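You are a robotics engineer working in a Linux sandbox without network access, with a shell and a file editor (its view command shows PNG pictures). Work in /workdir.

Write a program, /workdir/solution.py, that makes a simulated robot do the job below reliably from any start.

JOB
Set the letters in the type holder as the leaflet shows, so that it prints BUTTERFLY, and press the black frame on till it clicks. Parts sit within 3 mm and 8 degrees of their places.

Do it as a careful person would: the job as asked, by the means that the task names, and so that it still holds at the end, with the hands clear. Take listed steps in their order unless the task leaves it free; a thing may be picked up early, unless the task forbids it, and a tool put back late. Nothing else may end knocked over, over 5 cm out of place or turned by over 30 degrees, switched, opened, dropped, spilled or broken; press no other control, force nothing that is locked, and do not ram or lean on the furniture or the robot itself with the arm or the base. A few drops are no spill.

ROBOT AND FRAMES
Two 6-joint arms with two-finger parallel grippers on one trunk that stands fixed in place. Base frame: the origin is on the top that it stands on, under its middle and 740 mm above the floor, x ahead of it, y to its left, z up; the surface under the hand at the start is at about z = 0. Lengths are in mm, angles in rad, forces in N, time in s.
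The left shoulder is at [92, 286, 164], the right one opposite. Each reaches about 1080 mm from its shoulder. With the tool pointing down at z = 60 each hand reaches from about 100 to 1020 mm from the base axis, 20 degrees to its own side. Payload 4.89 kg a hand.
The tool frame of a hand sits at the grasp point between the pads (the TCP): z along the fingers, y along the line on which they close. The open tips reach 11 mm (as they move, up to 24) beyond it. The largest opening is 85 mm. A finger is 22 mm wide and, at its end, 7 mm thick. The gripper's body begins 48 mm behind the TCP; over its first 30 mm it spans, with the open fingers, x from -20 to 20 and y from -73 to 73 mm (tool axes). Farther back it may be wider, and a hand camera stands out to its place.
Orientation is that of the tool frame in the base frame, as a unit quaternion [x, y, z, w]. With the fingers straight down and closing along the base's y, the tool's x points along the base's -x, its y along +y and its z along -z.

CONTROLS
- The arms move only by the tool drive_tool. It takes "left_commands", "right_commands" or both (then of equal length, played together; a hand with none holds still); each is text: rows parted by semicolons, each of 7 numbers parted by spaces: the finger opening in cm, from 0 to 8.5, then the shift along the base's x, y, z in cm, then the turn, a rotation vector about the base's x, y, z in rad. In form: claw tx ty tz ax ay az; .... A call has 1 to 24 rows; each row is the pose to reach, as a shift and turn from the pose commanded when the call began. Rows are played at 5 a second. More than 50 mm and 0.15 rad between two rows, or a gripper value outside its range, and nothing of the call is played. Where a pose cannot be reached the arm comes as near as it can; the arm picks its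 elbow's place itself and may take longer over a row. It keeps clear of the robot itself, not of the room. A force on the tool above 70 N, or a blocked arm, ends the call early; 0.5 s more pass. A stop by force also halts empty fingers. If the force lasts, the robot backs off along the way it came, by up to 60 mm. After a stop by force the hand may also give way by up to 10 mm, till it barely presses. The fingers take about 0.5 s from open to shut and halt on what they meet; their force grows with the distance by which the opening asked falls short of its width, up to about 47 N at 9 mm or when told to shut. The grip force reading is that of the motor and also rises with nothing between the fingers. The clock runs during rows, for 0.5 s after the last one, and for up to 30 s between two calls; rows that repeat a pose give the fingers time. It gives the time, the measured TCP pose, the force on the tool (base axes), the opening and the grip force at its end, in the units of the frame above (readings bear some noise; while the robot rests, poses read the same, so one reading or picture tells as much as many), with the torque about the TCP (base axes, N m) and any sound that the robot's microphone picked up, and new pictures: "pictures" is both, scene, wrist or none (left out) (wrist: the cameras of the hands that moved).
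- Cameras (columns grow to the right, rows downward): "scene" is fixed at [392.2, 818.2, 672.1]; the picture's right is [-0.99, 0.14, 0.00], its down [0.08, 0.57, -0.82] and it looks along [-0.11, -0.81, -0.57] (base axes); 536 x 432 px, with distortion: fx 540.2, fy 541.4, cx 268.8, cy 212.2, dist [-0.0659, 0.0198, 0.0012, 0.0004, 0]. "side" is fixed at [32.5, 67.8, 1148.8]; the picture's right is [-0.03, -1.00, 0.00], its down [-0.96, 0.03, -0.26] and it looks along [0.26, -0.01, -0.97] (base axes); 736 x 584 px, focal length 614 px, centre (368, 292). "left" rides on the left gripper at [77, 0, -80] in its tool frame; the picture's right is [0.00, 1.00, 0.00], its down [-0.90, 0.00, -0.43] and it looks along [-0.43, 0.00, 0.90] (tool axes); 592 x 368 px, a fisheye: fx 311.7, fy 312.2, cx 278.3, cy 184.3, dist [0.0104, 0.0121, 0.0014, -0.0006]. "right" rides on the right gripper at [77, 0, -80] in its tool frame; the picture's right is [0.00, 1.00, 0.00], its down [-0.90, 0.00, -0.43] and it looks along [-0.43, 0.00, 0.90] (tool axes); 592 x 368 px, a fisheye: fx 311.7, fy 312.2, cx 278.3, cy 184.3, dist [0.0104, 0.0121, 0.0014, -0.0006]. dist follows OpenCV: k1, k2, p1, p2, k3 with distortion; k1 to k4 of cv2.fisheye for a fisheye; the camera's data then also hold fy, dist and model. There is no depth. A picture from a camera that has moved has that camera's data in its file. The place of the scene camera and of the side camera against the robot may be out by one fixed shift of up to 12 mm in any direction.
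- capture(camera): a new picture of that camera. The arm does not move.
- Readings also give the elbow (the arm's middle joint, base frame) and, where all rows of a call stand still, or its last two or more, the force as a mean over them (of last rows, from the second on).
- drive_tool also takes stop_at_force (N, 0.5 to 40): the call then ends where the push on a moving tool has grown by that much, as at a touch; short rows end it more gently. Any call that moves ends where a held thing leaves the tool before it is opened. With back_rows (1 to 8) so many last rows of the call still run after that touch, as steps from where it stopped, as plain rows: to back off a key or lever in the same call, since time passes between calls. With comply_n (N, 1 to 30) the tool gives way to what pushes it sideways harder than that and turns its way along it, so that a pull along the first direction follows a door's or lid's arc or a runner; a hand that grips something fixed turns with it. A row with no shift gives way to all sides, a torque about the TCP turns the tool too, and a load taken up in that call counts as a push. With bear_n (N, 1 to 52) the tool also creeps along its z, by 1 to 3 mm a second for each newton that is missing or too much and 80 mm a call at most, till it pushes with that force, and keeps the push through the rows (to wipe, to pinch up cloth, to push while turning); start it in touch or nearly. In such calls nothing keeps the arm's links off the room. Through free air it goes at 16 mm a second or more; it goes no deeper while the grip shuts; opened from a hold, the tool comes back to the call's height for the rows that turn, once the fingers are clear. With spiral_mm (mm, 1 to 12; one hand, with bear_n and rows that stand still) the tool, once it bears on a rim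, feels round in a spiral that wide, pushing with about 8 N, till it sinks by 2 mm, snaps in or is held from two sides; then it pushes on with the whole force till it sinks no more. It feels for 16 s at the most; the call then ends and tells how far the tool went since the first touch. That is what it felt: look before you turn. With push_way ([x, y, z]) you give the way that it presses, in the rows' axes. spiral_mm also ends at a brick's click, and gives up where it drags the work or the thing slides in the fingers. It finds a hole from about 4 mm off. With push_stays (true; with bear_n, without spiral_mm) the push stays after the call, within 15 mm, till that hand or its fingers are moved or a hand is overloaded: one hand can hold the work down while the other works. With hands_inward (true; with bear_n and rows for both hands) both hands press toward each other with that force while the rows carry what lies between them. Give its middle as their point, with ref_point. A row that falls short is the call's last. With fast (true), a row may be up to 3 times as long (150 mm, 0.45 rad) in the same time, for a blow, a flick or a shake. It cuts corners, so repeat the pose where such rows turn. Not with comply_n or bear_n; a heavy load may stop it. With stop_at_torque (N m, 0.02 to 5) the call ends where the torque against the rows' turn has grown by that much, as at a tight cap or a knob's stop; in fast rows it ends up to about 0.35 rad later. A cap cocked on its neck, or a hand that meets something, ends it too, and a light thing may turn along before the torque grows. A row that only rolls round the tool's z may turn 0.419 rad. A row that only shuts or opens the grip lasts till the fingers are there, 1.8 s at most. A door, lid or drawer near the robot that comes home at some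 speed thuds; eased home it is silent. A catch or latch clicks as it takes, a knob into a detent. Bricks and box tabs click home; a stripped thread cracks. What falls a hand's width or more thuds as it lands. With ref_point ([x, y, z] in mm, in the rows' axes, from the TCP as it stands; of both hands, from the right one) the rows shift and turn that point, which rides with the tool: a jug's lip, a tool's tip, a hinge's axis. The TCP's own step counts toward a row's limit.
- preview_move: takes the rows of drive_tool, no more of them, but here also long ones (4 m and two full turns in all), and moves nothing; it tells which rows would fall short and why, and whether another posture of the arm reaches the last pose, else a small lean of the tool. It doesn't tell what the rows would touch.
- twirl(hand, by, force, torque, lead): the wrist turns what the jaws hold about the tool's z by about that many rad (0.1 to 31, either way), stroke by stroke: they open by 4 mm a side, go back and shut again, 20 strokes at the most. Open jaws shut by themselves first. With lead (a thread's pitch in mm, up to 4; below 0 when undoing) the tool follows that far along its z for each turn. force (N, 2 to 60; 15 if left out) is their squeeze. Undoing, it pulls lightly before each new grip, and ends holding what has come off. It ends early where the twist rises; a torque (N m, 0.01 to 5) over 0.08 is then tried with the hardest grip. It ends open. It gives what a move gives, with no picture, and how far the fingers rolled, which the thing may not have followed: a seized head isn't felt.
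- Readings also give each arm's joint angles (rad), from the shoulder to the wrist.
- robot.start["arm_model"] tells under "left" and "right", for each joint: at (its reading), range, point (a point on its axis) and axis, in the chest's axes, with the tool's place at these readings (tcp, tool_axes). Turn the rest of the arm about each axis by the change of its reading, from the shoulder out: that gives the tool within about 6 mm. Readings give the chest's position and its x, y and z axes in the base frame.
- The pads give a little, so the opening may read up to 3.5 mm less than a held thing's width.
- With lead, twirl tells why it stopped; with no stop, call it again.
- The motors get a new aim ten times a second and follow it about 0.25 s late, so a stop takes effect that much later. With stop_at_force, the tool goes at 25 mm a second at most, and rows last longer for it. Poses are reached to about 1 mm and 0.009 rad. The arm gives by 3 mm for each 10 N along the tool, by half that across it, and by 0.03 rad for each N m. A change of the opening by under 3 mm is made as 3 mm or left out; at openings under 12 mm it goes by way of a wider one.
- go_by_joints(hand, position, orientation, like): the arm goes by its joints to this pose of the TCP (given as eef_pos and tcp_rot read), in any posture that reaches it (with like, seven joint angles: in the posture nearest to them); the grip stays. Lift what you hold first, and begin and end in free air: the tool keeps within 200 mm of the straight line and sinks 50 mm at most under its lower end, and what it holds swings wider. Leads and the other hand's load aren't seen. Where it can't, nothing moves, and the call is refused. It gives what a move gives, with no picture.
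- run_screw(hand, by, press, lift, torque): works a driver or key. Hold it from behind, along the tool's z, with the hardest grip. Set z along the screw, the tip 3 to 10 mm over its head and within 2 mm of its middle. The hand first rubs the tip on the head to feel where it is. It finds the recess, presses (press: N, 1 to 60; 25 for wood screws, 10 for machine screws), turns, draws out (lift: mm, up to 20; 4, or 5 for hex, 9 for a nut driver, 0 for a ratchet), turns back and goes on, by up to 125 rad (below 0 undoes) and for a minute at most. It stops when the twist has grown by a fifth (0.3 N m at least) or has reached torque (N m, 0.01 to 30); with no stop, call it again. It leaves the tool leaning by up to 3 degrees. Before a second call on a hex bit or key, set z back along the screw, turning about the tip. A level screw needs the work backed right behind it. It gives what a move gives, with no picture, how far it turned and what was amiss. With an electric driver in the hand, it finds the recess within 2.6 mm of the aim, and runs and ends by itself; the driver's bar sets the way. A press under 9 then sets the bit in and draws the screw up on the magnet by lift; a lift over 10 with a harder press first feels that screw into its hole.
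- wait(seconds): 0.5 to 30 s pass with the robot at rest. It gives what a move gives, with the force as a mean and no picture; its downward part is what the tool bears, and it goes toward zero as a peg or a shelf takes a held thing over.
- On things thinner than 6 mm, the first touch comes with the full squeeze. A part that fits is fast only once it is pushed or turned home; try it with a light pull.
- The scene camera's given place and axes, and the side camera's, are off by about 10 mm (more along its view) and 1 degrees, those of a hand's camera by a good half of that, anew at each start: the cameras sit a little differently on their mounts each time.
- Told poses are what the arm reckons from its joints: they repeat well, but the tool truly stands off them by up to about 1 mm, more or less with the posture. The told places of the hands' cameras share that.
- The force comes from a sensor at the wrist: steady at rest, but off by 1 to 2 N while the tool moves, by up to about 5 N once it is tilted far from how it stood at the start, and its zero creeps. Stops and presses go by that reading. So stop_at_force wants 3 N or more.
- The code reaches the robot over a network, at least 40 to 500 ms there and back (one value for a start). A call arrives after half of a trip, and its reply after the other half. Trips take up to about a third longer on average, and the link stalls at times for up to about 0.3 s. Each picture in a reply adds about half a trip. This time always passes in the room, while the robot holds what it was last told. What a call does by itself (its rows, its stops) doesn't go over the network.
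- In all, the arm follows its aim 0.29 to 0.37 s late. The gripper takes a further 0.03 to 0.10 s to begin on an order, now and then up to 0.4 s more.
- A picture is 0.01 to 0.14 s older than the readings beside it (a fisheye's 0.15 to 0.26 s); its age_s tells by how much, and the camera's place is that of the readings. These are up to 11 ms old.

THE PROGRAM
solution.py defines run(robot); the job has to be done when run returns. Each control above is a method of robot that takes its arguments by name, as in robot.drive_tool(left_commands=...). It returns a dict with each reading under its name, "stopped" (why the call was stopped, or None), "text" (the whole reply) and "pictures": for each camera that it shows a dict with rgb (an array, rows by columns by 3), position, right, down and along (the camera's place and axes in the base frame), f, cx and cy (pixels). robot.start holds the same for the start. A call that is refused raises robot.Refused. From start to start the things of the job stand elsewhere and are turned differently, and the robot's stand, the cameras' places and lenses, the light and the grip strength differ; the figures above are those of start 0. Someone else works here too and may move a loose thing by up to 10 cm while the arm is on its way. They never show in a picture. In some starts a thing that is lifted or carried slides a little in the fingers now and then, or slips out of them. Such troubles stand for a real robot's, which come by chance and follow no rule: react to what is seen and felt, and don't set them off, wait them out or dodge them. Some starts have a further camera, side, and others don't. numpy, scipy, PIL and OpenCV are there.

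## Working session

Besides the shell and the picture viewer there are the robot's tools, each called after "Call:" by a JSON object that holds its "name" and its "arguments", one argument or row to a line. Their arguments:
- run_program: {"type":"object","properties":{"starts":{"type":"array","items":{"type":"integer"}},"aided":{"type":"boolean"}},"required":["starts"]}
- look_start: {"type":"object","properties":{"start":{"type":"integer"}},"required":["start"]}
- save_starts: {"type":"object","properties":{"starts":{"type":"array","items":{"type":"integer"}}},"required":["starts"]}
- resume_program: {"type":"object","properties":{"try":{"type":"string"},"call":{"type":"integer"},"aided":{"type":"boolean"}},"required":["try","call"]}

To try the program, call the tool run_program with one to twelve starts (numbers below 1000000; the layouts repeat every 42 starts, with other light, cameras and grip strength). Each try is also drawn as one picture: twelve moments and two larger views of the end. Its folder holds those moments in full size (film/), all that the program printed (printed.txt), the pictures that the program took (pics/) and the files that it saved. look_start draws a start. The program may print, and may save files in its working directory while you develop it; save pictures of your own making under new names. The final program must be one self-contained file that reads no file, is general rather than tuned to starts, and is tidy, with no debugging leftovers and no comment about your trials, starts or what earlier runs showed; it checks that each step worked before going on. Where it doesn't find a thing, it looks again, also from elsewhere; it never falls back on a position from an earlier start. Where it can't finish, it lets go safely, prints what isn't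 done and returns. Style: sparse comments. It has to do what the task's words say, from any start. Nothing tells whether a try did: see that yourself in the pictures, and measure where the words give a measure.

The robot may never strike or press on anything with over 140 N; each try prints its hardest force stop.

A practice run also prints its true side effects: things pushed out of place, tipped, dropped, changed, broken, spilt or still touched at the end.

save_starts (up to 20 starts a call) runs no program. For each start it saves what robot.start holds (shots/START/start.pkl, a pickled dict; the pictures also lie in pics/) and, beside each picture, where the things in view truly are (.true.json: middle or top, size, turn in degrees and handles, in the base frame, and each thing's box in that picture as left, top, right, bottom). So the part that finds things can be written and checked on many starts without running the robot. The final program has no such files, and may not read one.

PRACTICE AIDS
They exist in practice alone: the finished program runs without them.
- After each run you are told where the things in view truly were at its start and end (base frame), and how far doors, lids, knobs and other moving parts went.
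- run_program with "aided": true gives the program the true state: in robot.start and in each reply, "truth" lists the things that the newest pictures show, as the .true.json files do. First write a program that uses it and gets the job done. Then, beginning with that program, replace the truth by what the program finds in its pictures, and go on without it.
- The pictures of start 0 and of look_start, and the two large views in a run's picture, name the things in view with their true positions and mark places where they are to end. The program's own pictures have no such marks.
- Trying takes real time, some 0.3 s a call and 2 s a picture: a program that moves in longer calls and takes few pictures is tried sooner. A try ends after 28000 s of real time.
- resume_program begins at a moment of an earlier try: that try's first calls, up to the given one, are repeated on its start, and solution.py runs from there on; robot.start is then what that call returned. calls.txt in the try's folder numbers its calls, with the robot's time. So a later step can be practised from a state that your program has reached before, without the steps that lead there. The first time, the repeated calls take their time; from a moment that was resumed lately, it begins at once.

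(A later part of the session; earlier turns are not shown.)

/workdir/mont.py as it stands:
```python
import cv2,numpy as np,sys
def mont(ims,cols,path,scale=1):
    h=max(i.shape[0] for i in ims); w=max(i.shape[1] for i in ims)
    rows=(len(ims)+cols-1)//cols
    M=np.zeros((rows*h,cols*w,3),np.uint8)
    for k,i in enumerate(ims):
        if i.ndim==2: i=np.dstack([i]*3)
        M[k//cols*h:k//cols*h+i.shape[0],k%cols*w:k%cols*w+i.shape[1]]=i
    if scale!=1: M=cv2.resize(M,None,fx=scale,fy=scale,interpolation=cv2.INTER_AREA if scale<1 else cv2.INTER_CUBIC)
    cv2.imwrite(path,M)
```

View /workdir/v/a.png

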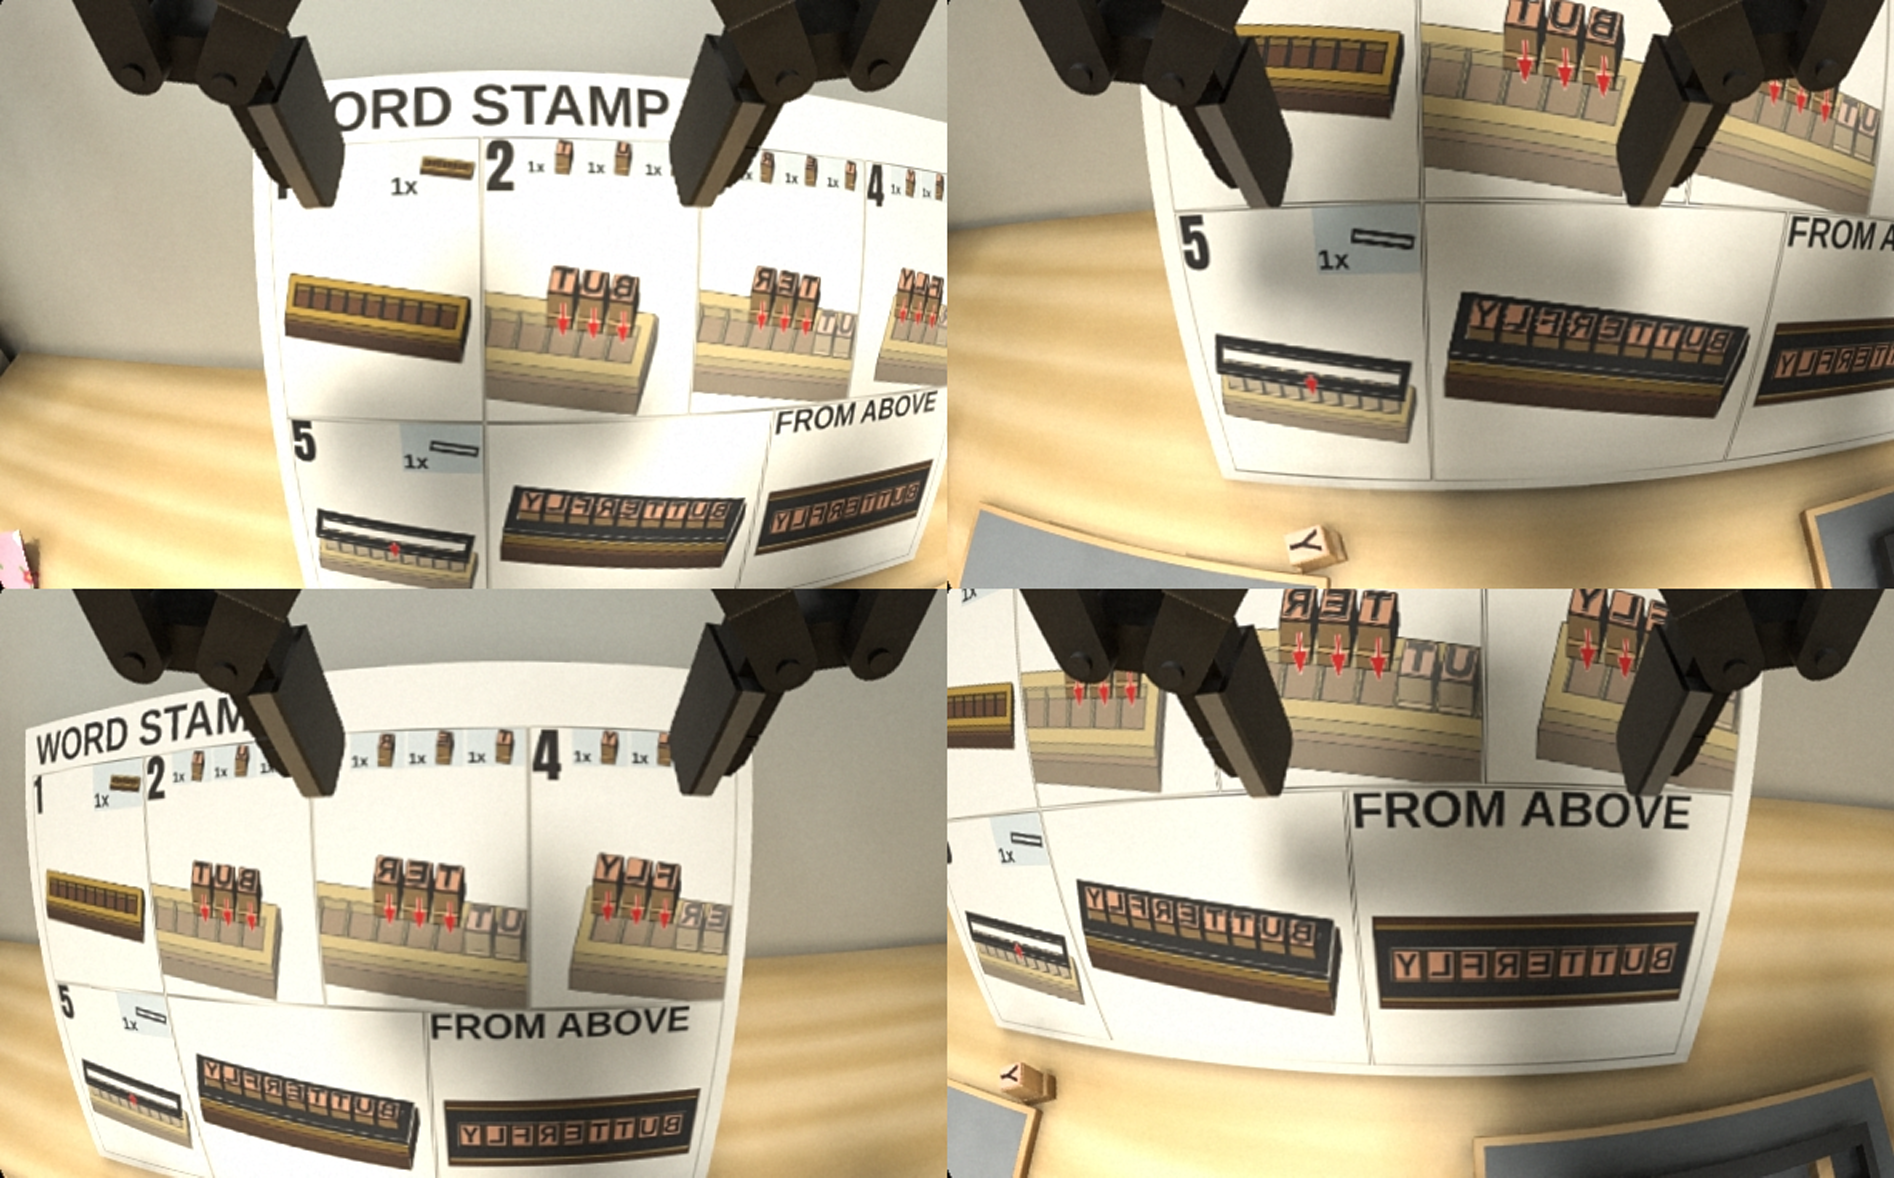

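View /workdir/v/b.png

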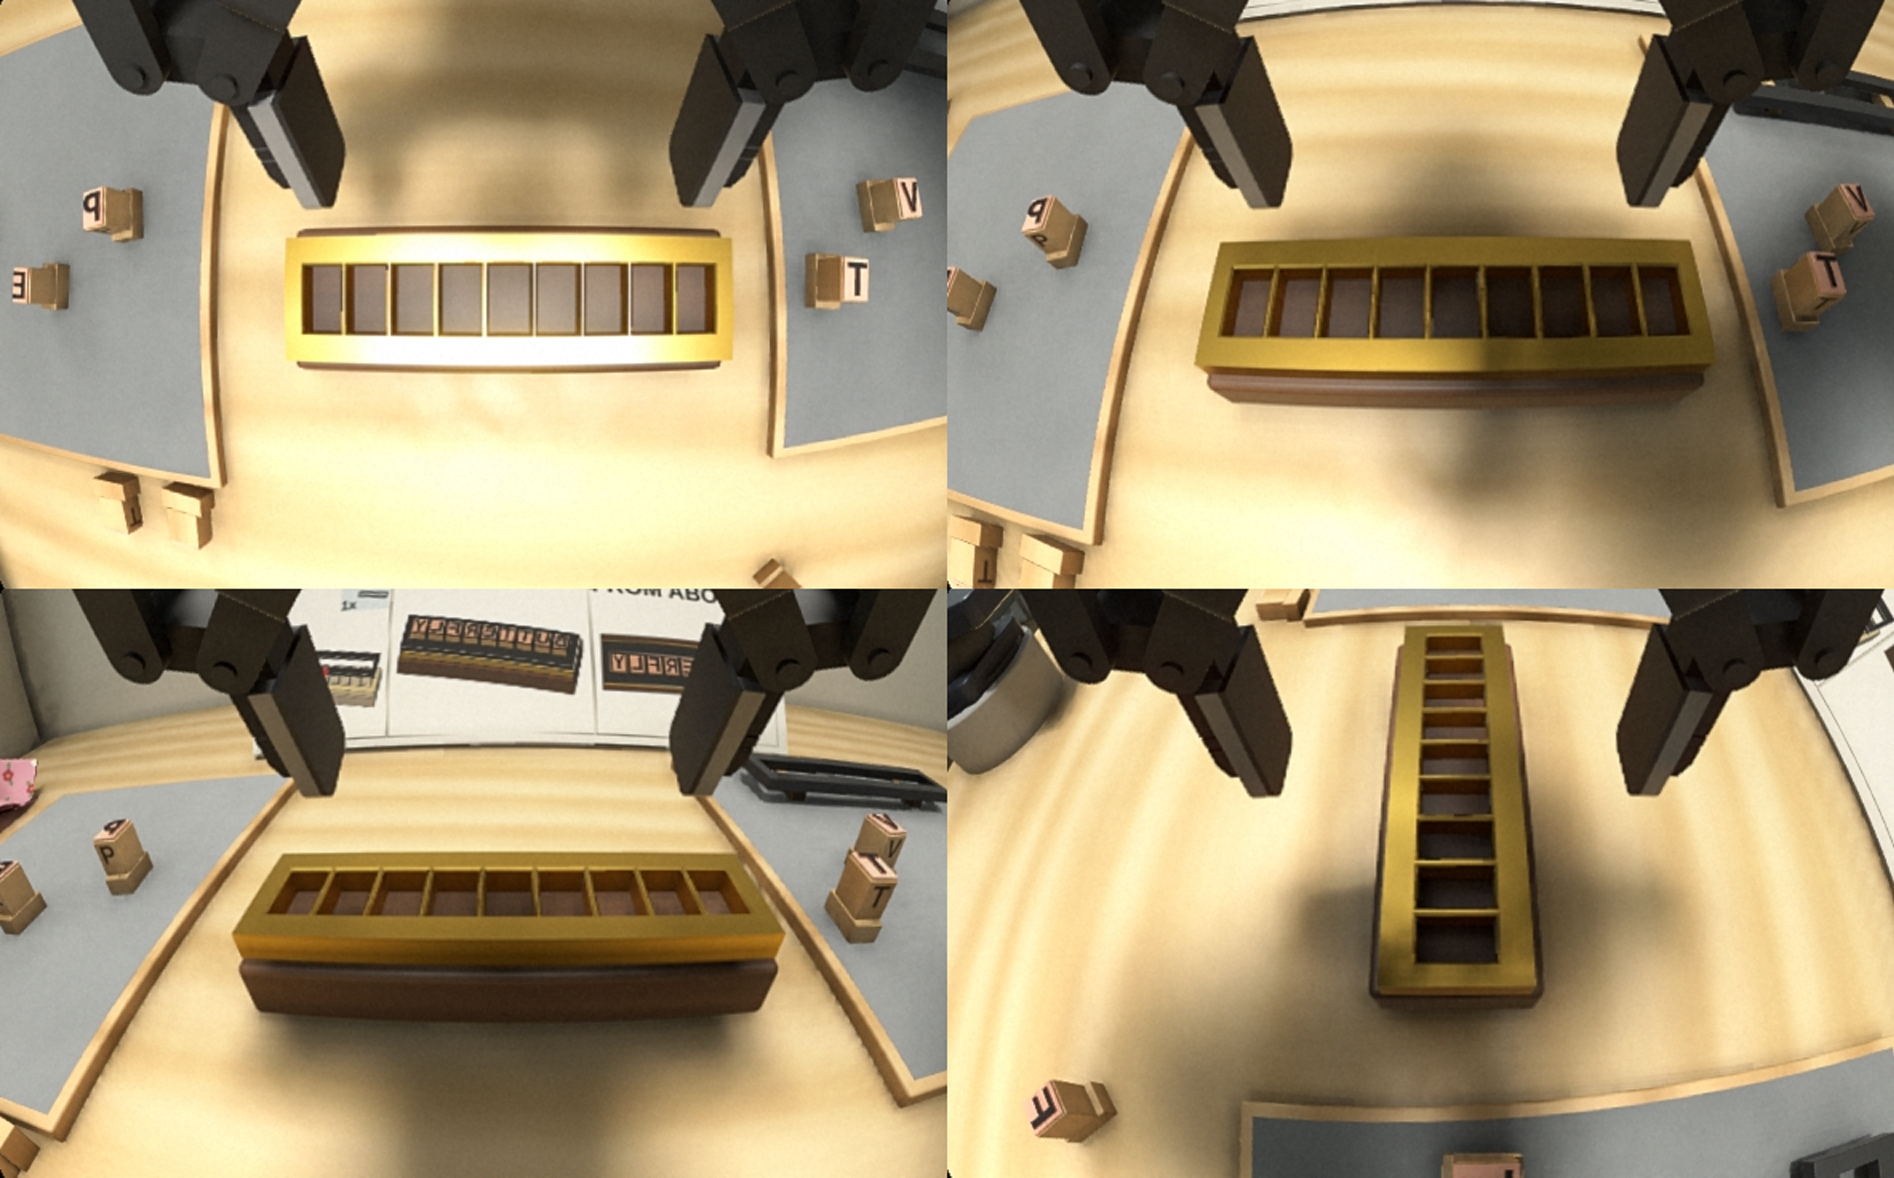

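View /workdir/v/c.png

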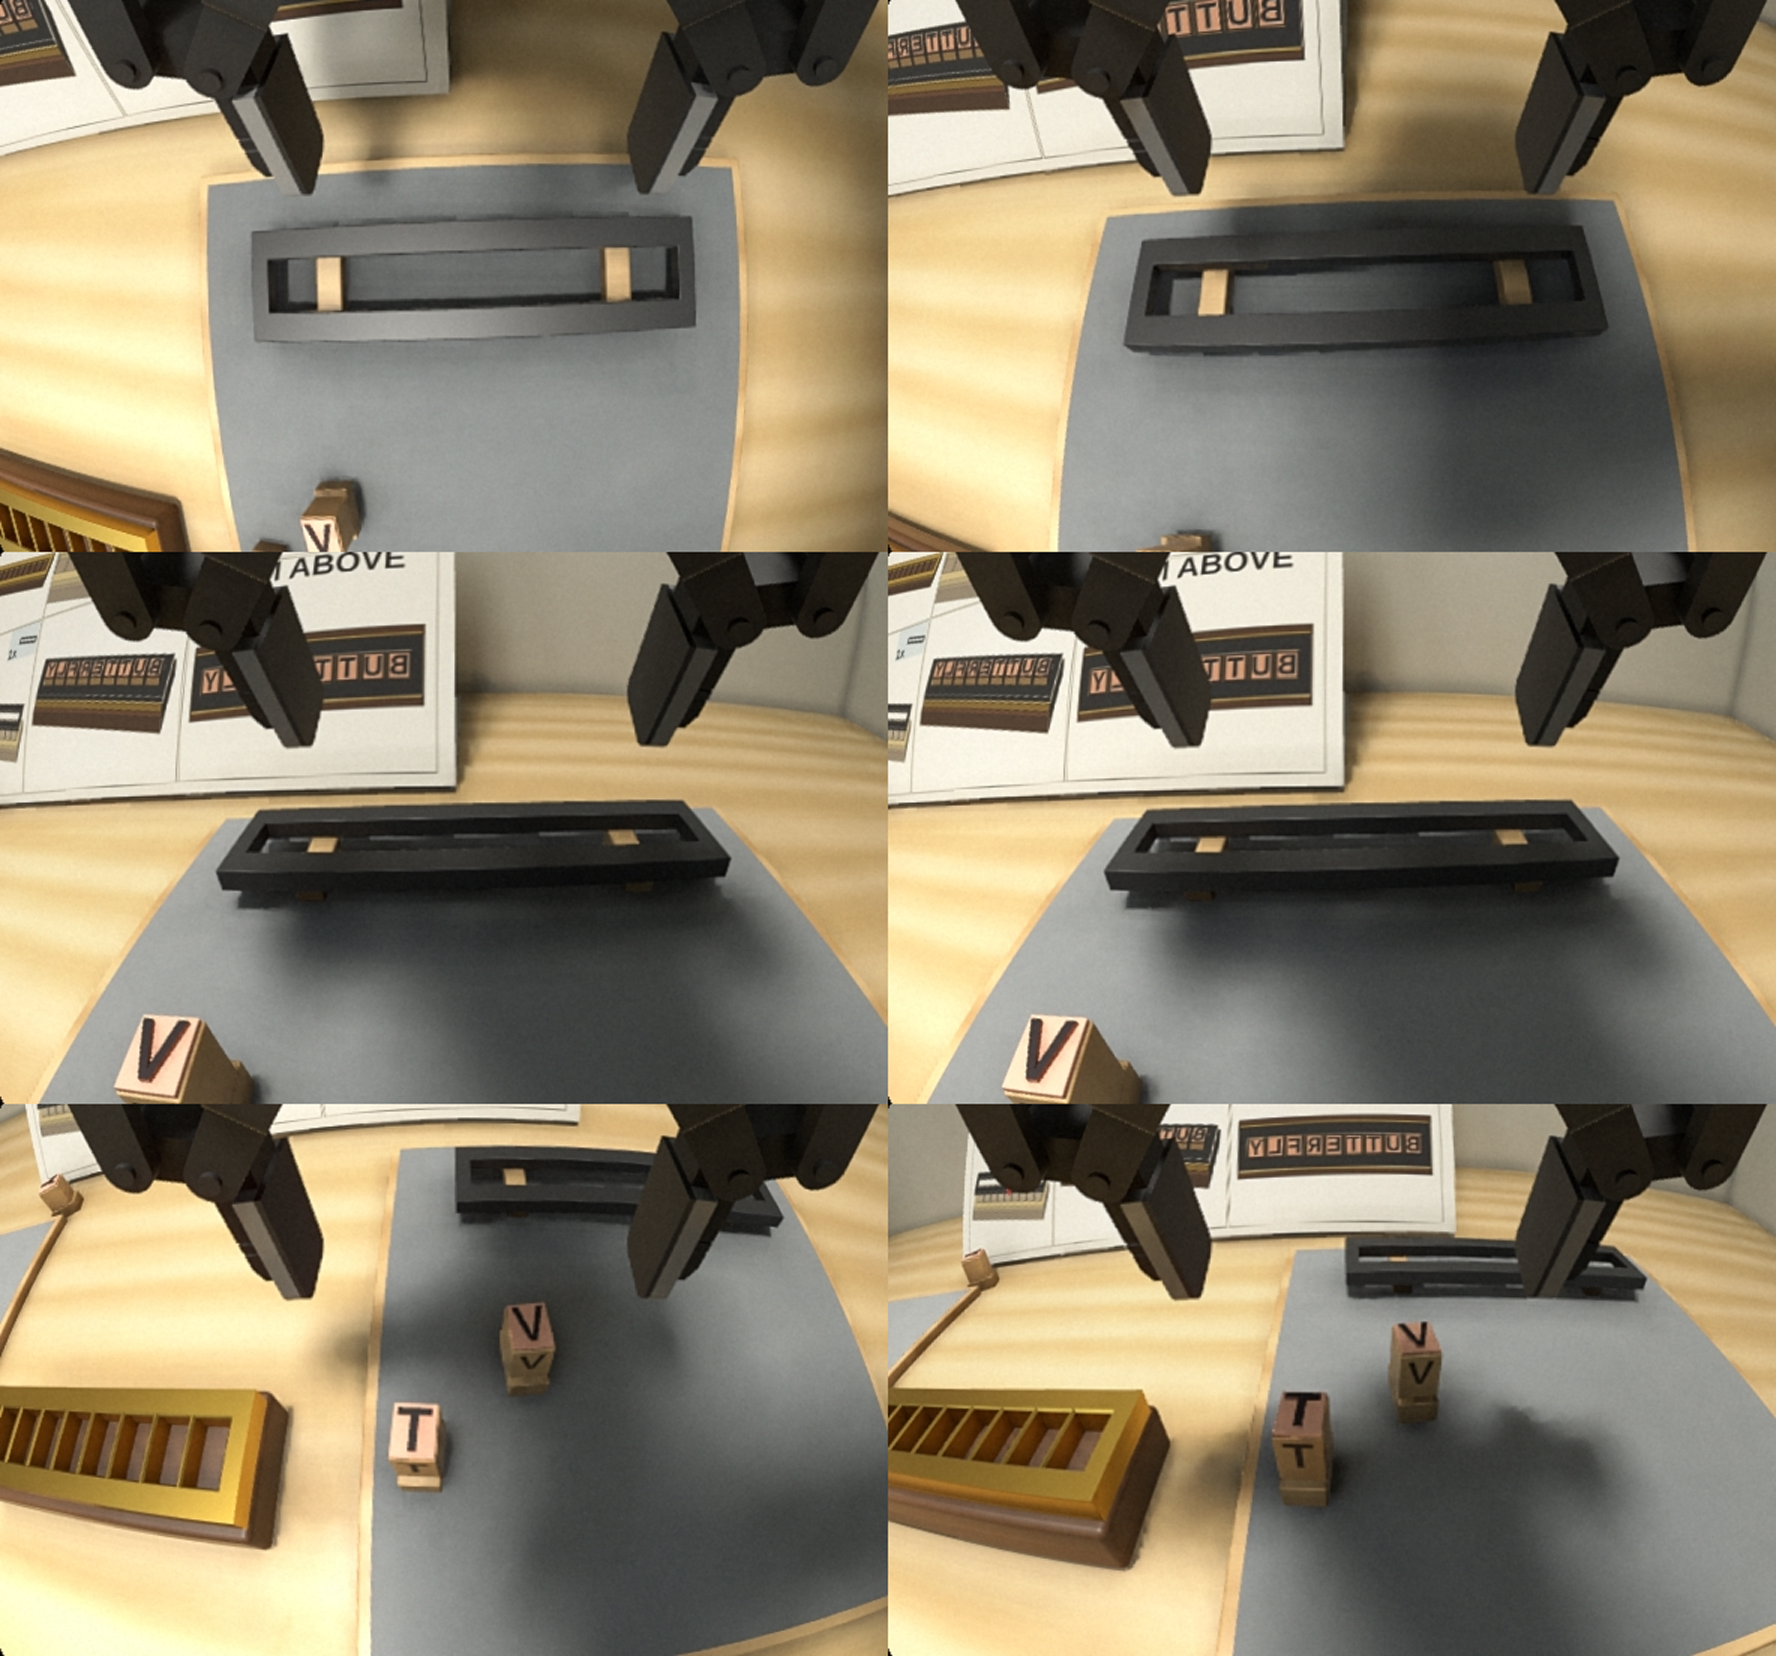

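View /workdir/v/d.png

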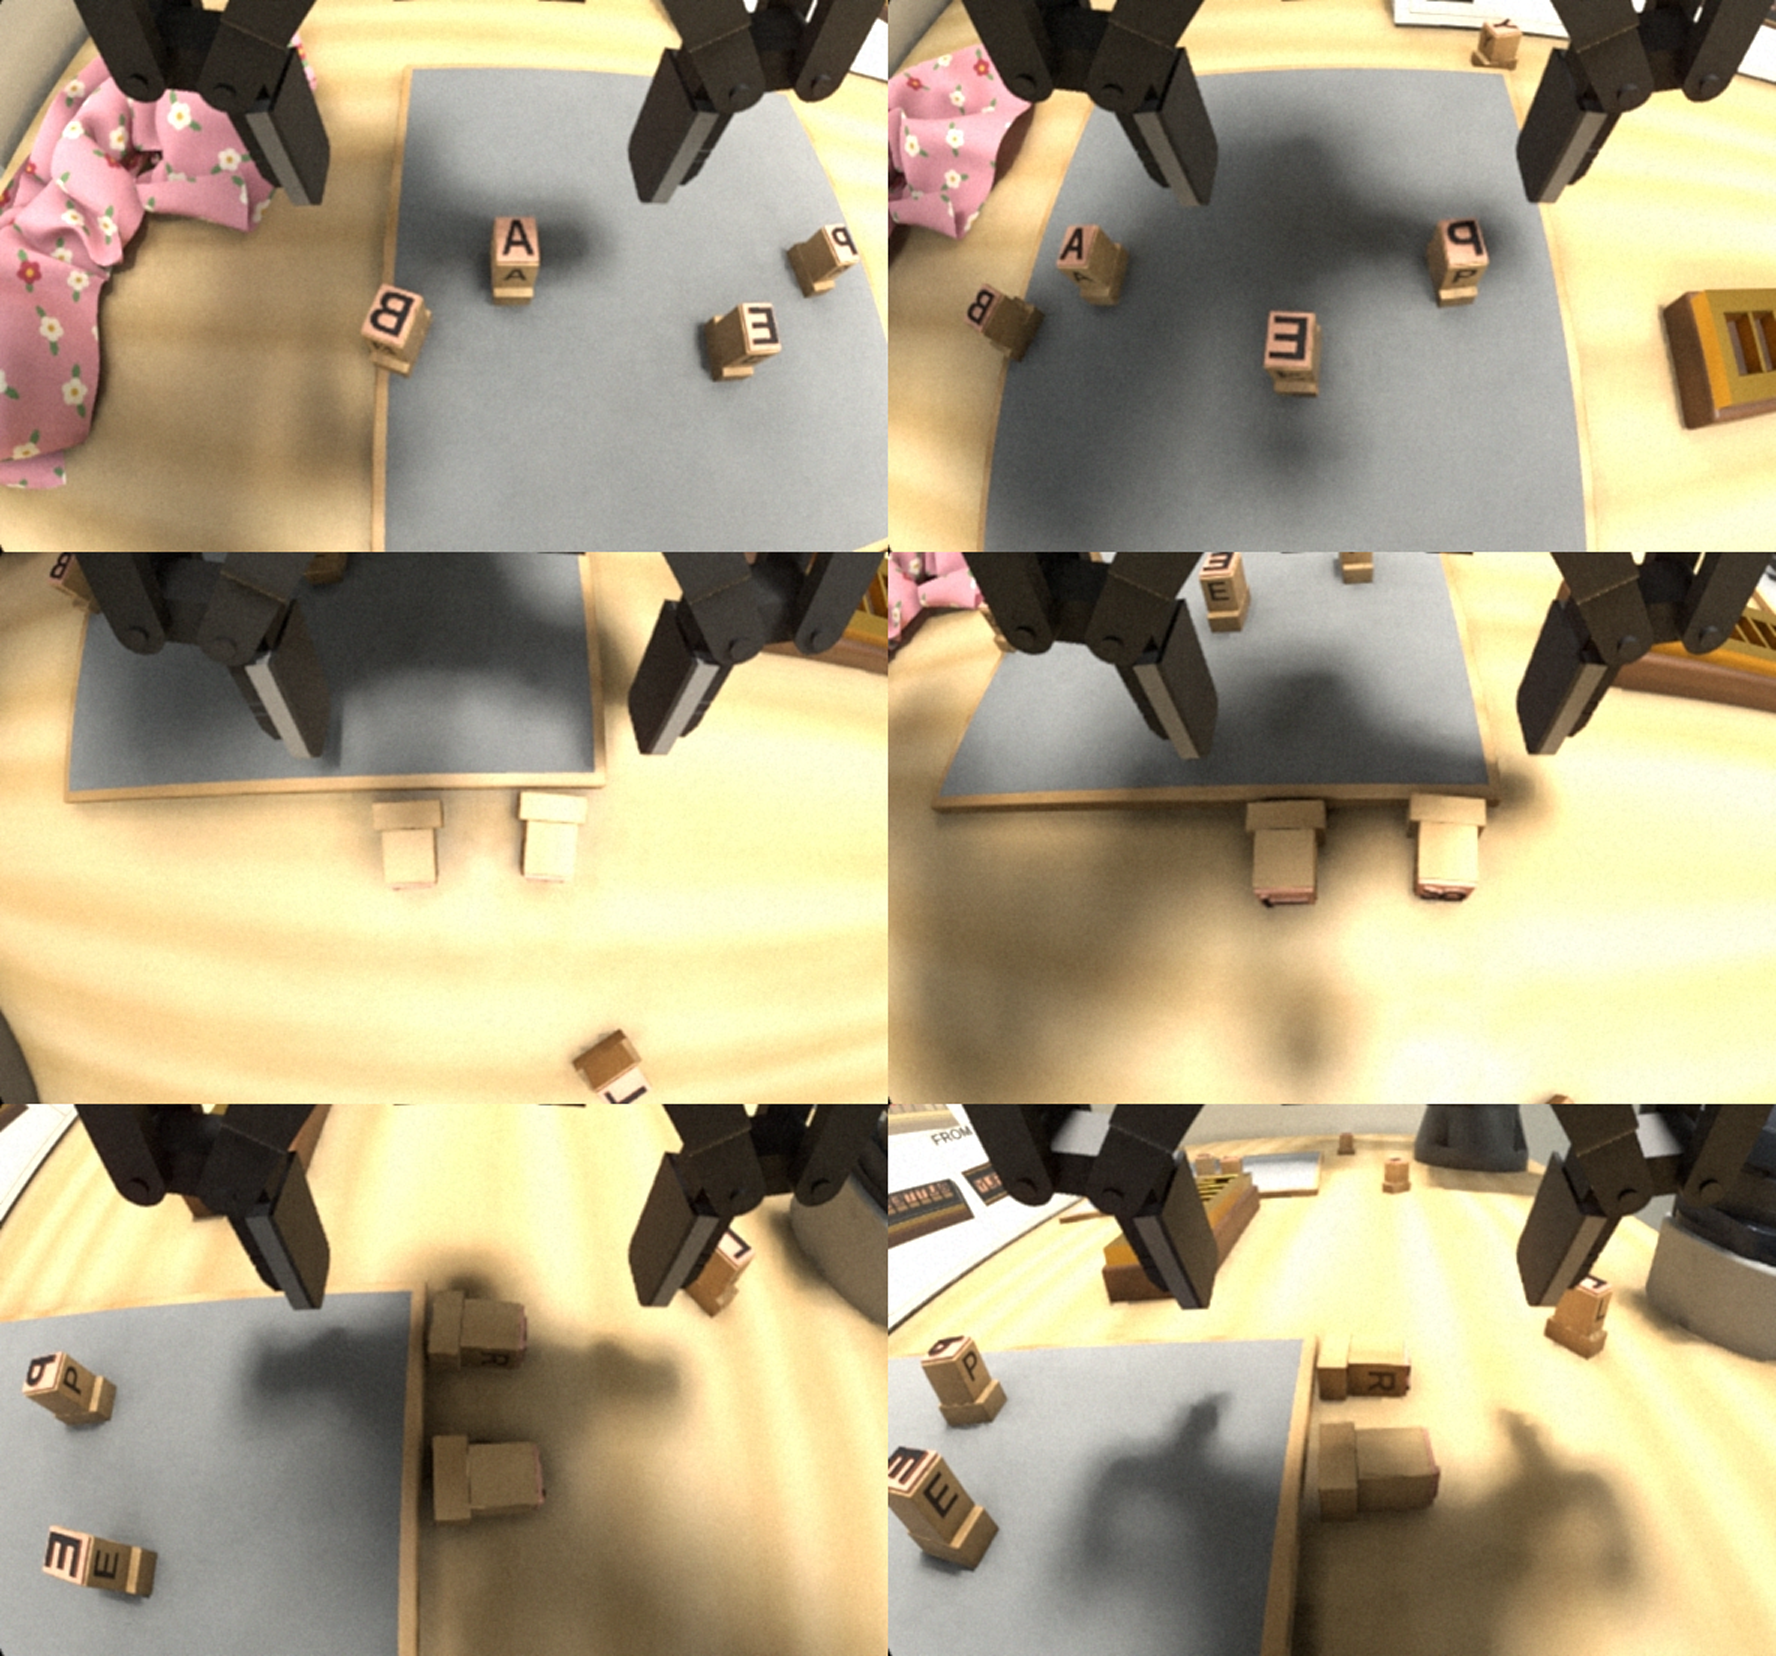

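```bash
cd /workdir; python3 -c "
from mont import *
mont([cv2.imread(f'shots/{s}/pics/000_right.png') for s in range(1,21)],4,'v/r.png',0.75)
"; lscpu | head -20
```

```text
bash: lscpu: command not found
```

View /workdir/v/r.png

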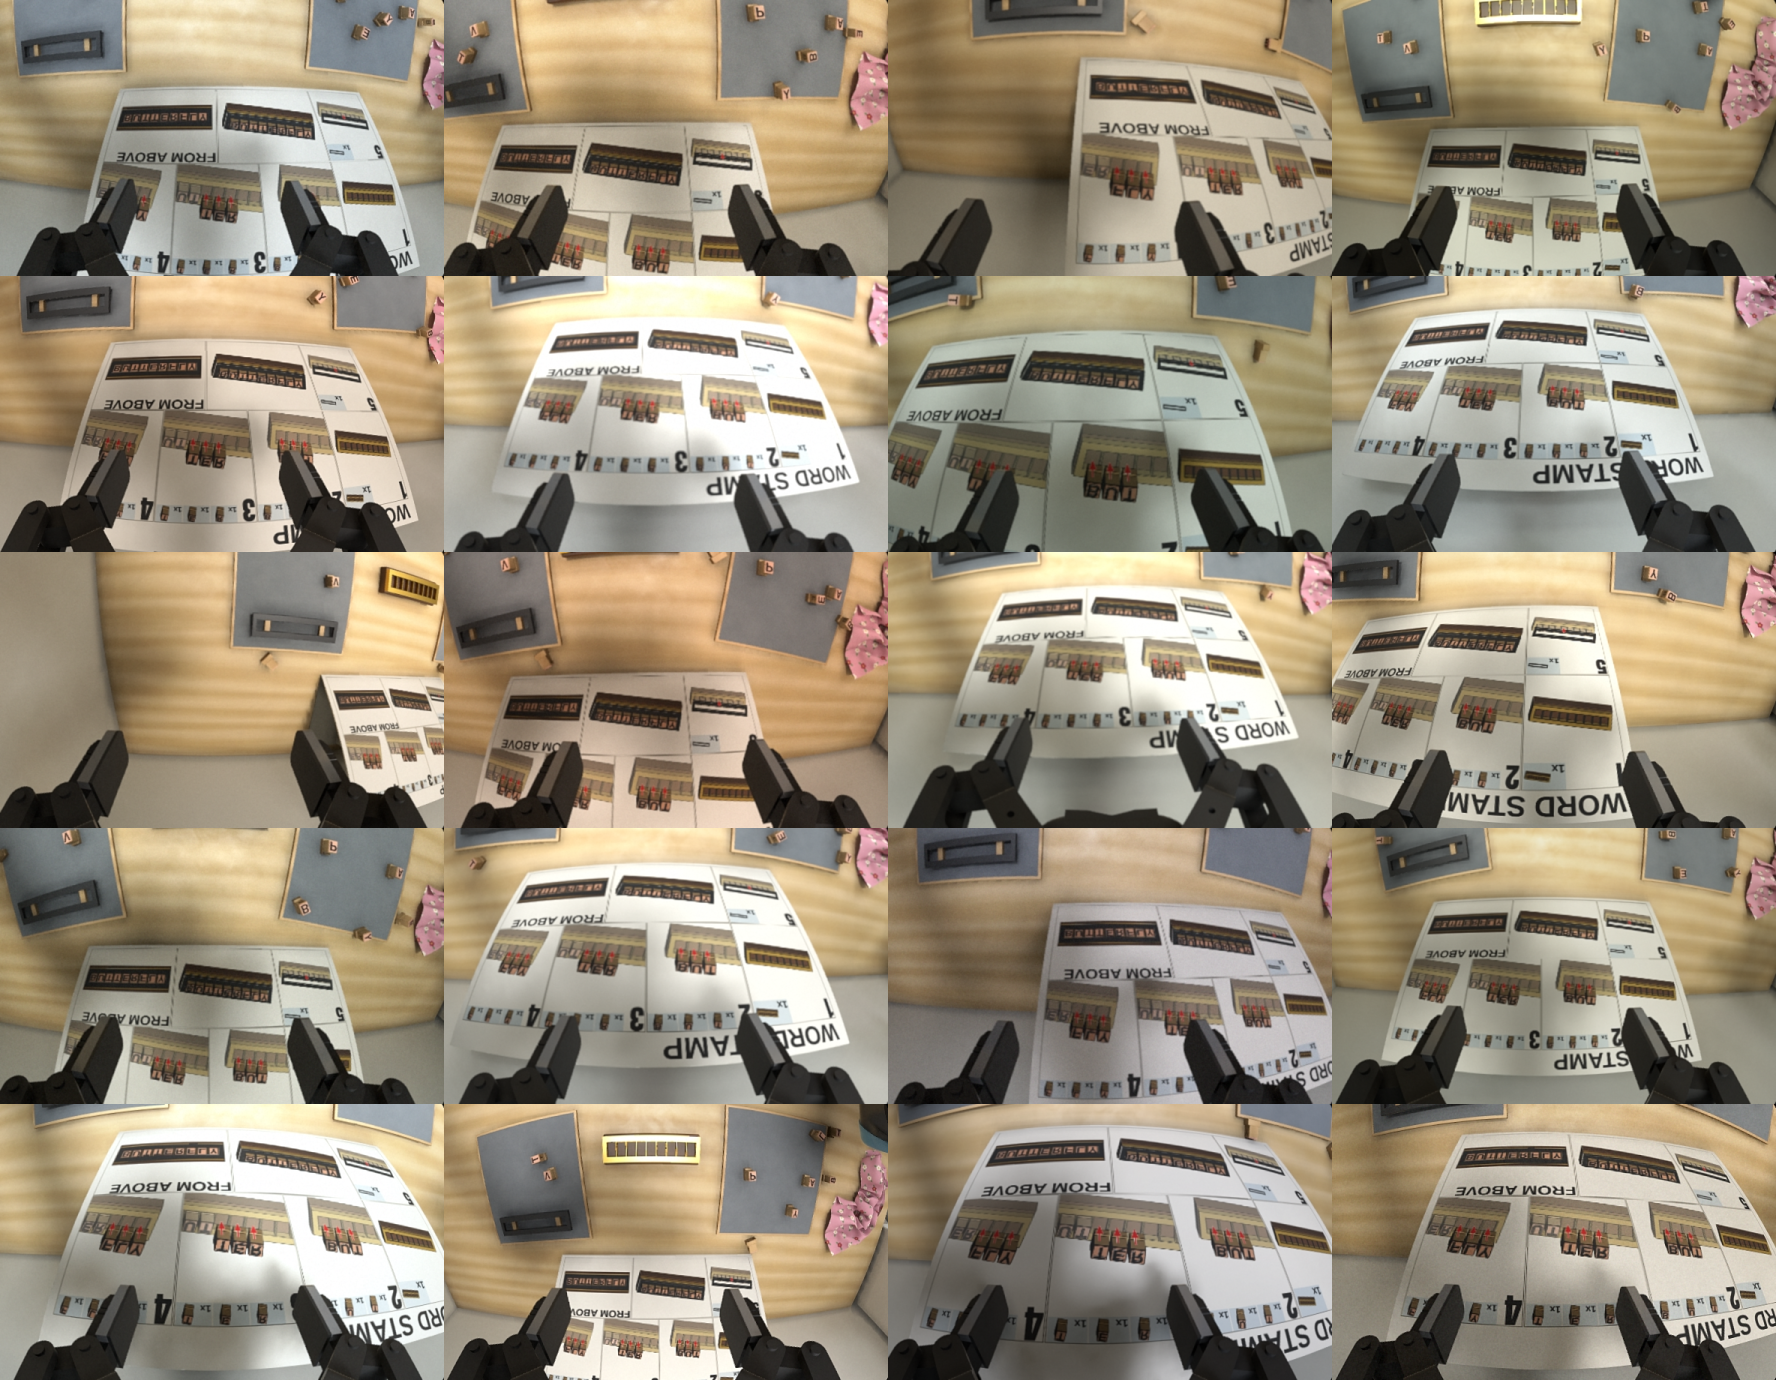

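```bash
cd /workdir; python3 -c "
from mont import *
P='runs/005_start0/pics/'
def crop(f,x,y,w,h,s):
    im=cv2.imread(P+f+'.png')[::-1,::-1]
    return cv2.resize(im[y:y+h,x:x+w],None,fx=s,fy=s,interpolation=cv2.INTER_LANCZOS4)
mont([crop('010_right',150,135,180,130,5),crop('009_right',170,130,180,130,5),crop('011_right',140,150,180,130,5),crop('013_right',230,130,180,140,5)],2,'v/a.png')
mont([crop('018_right',60,295,120,73,8),crop('022_right',235,135,120,140,5),crop('032_left',270,110,110,180,4),crop('033_left',270,140,110,150,5),crop('033_left',0,140,110,180,4),crop('030_left',220,150,190,100,5)],3,'v/b.png',0.7)
"
```

```text
(no output)
```

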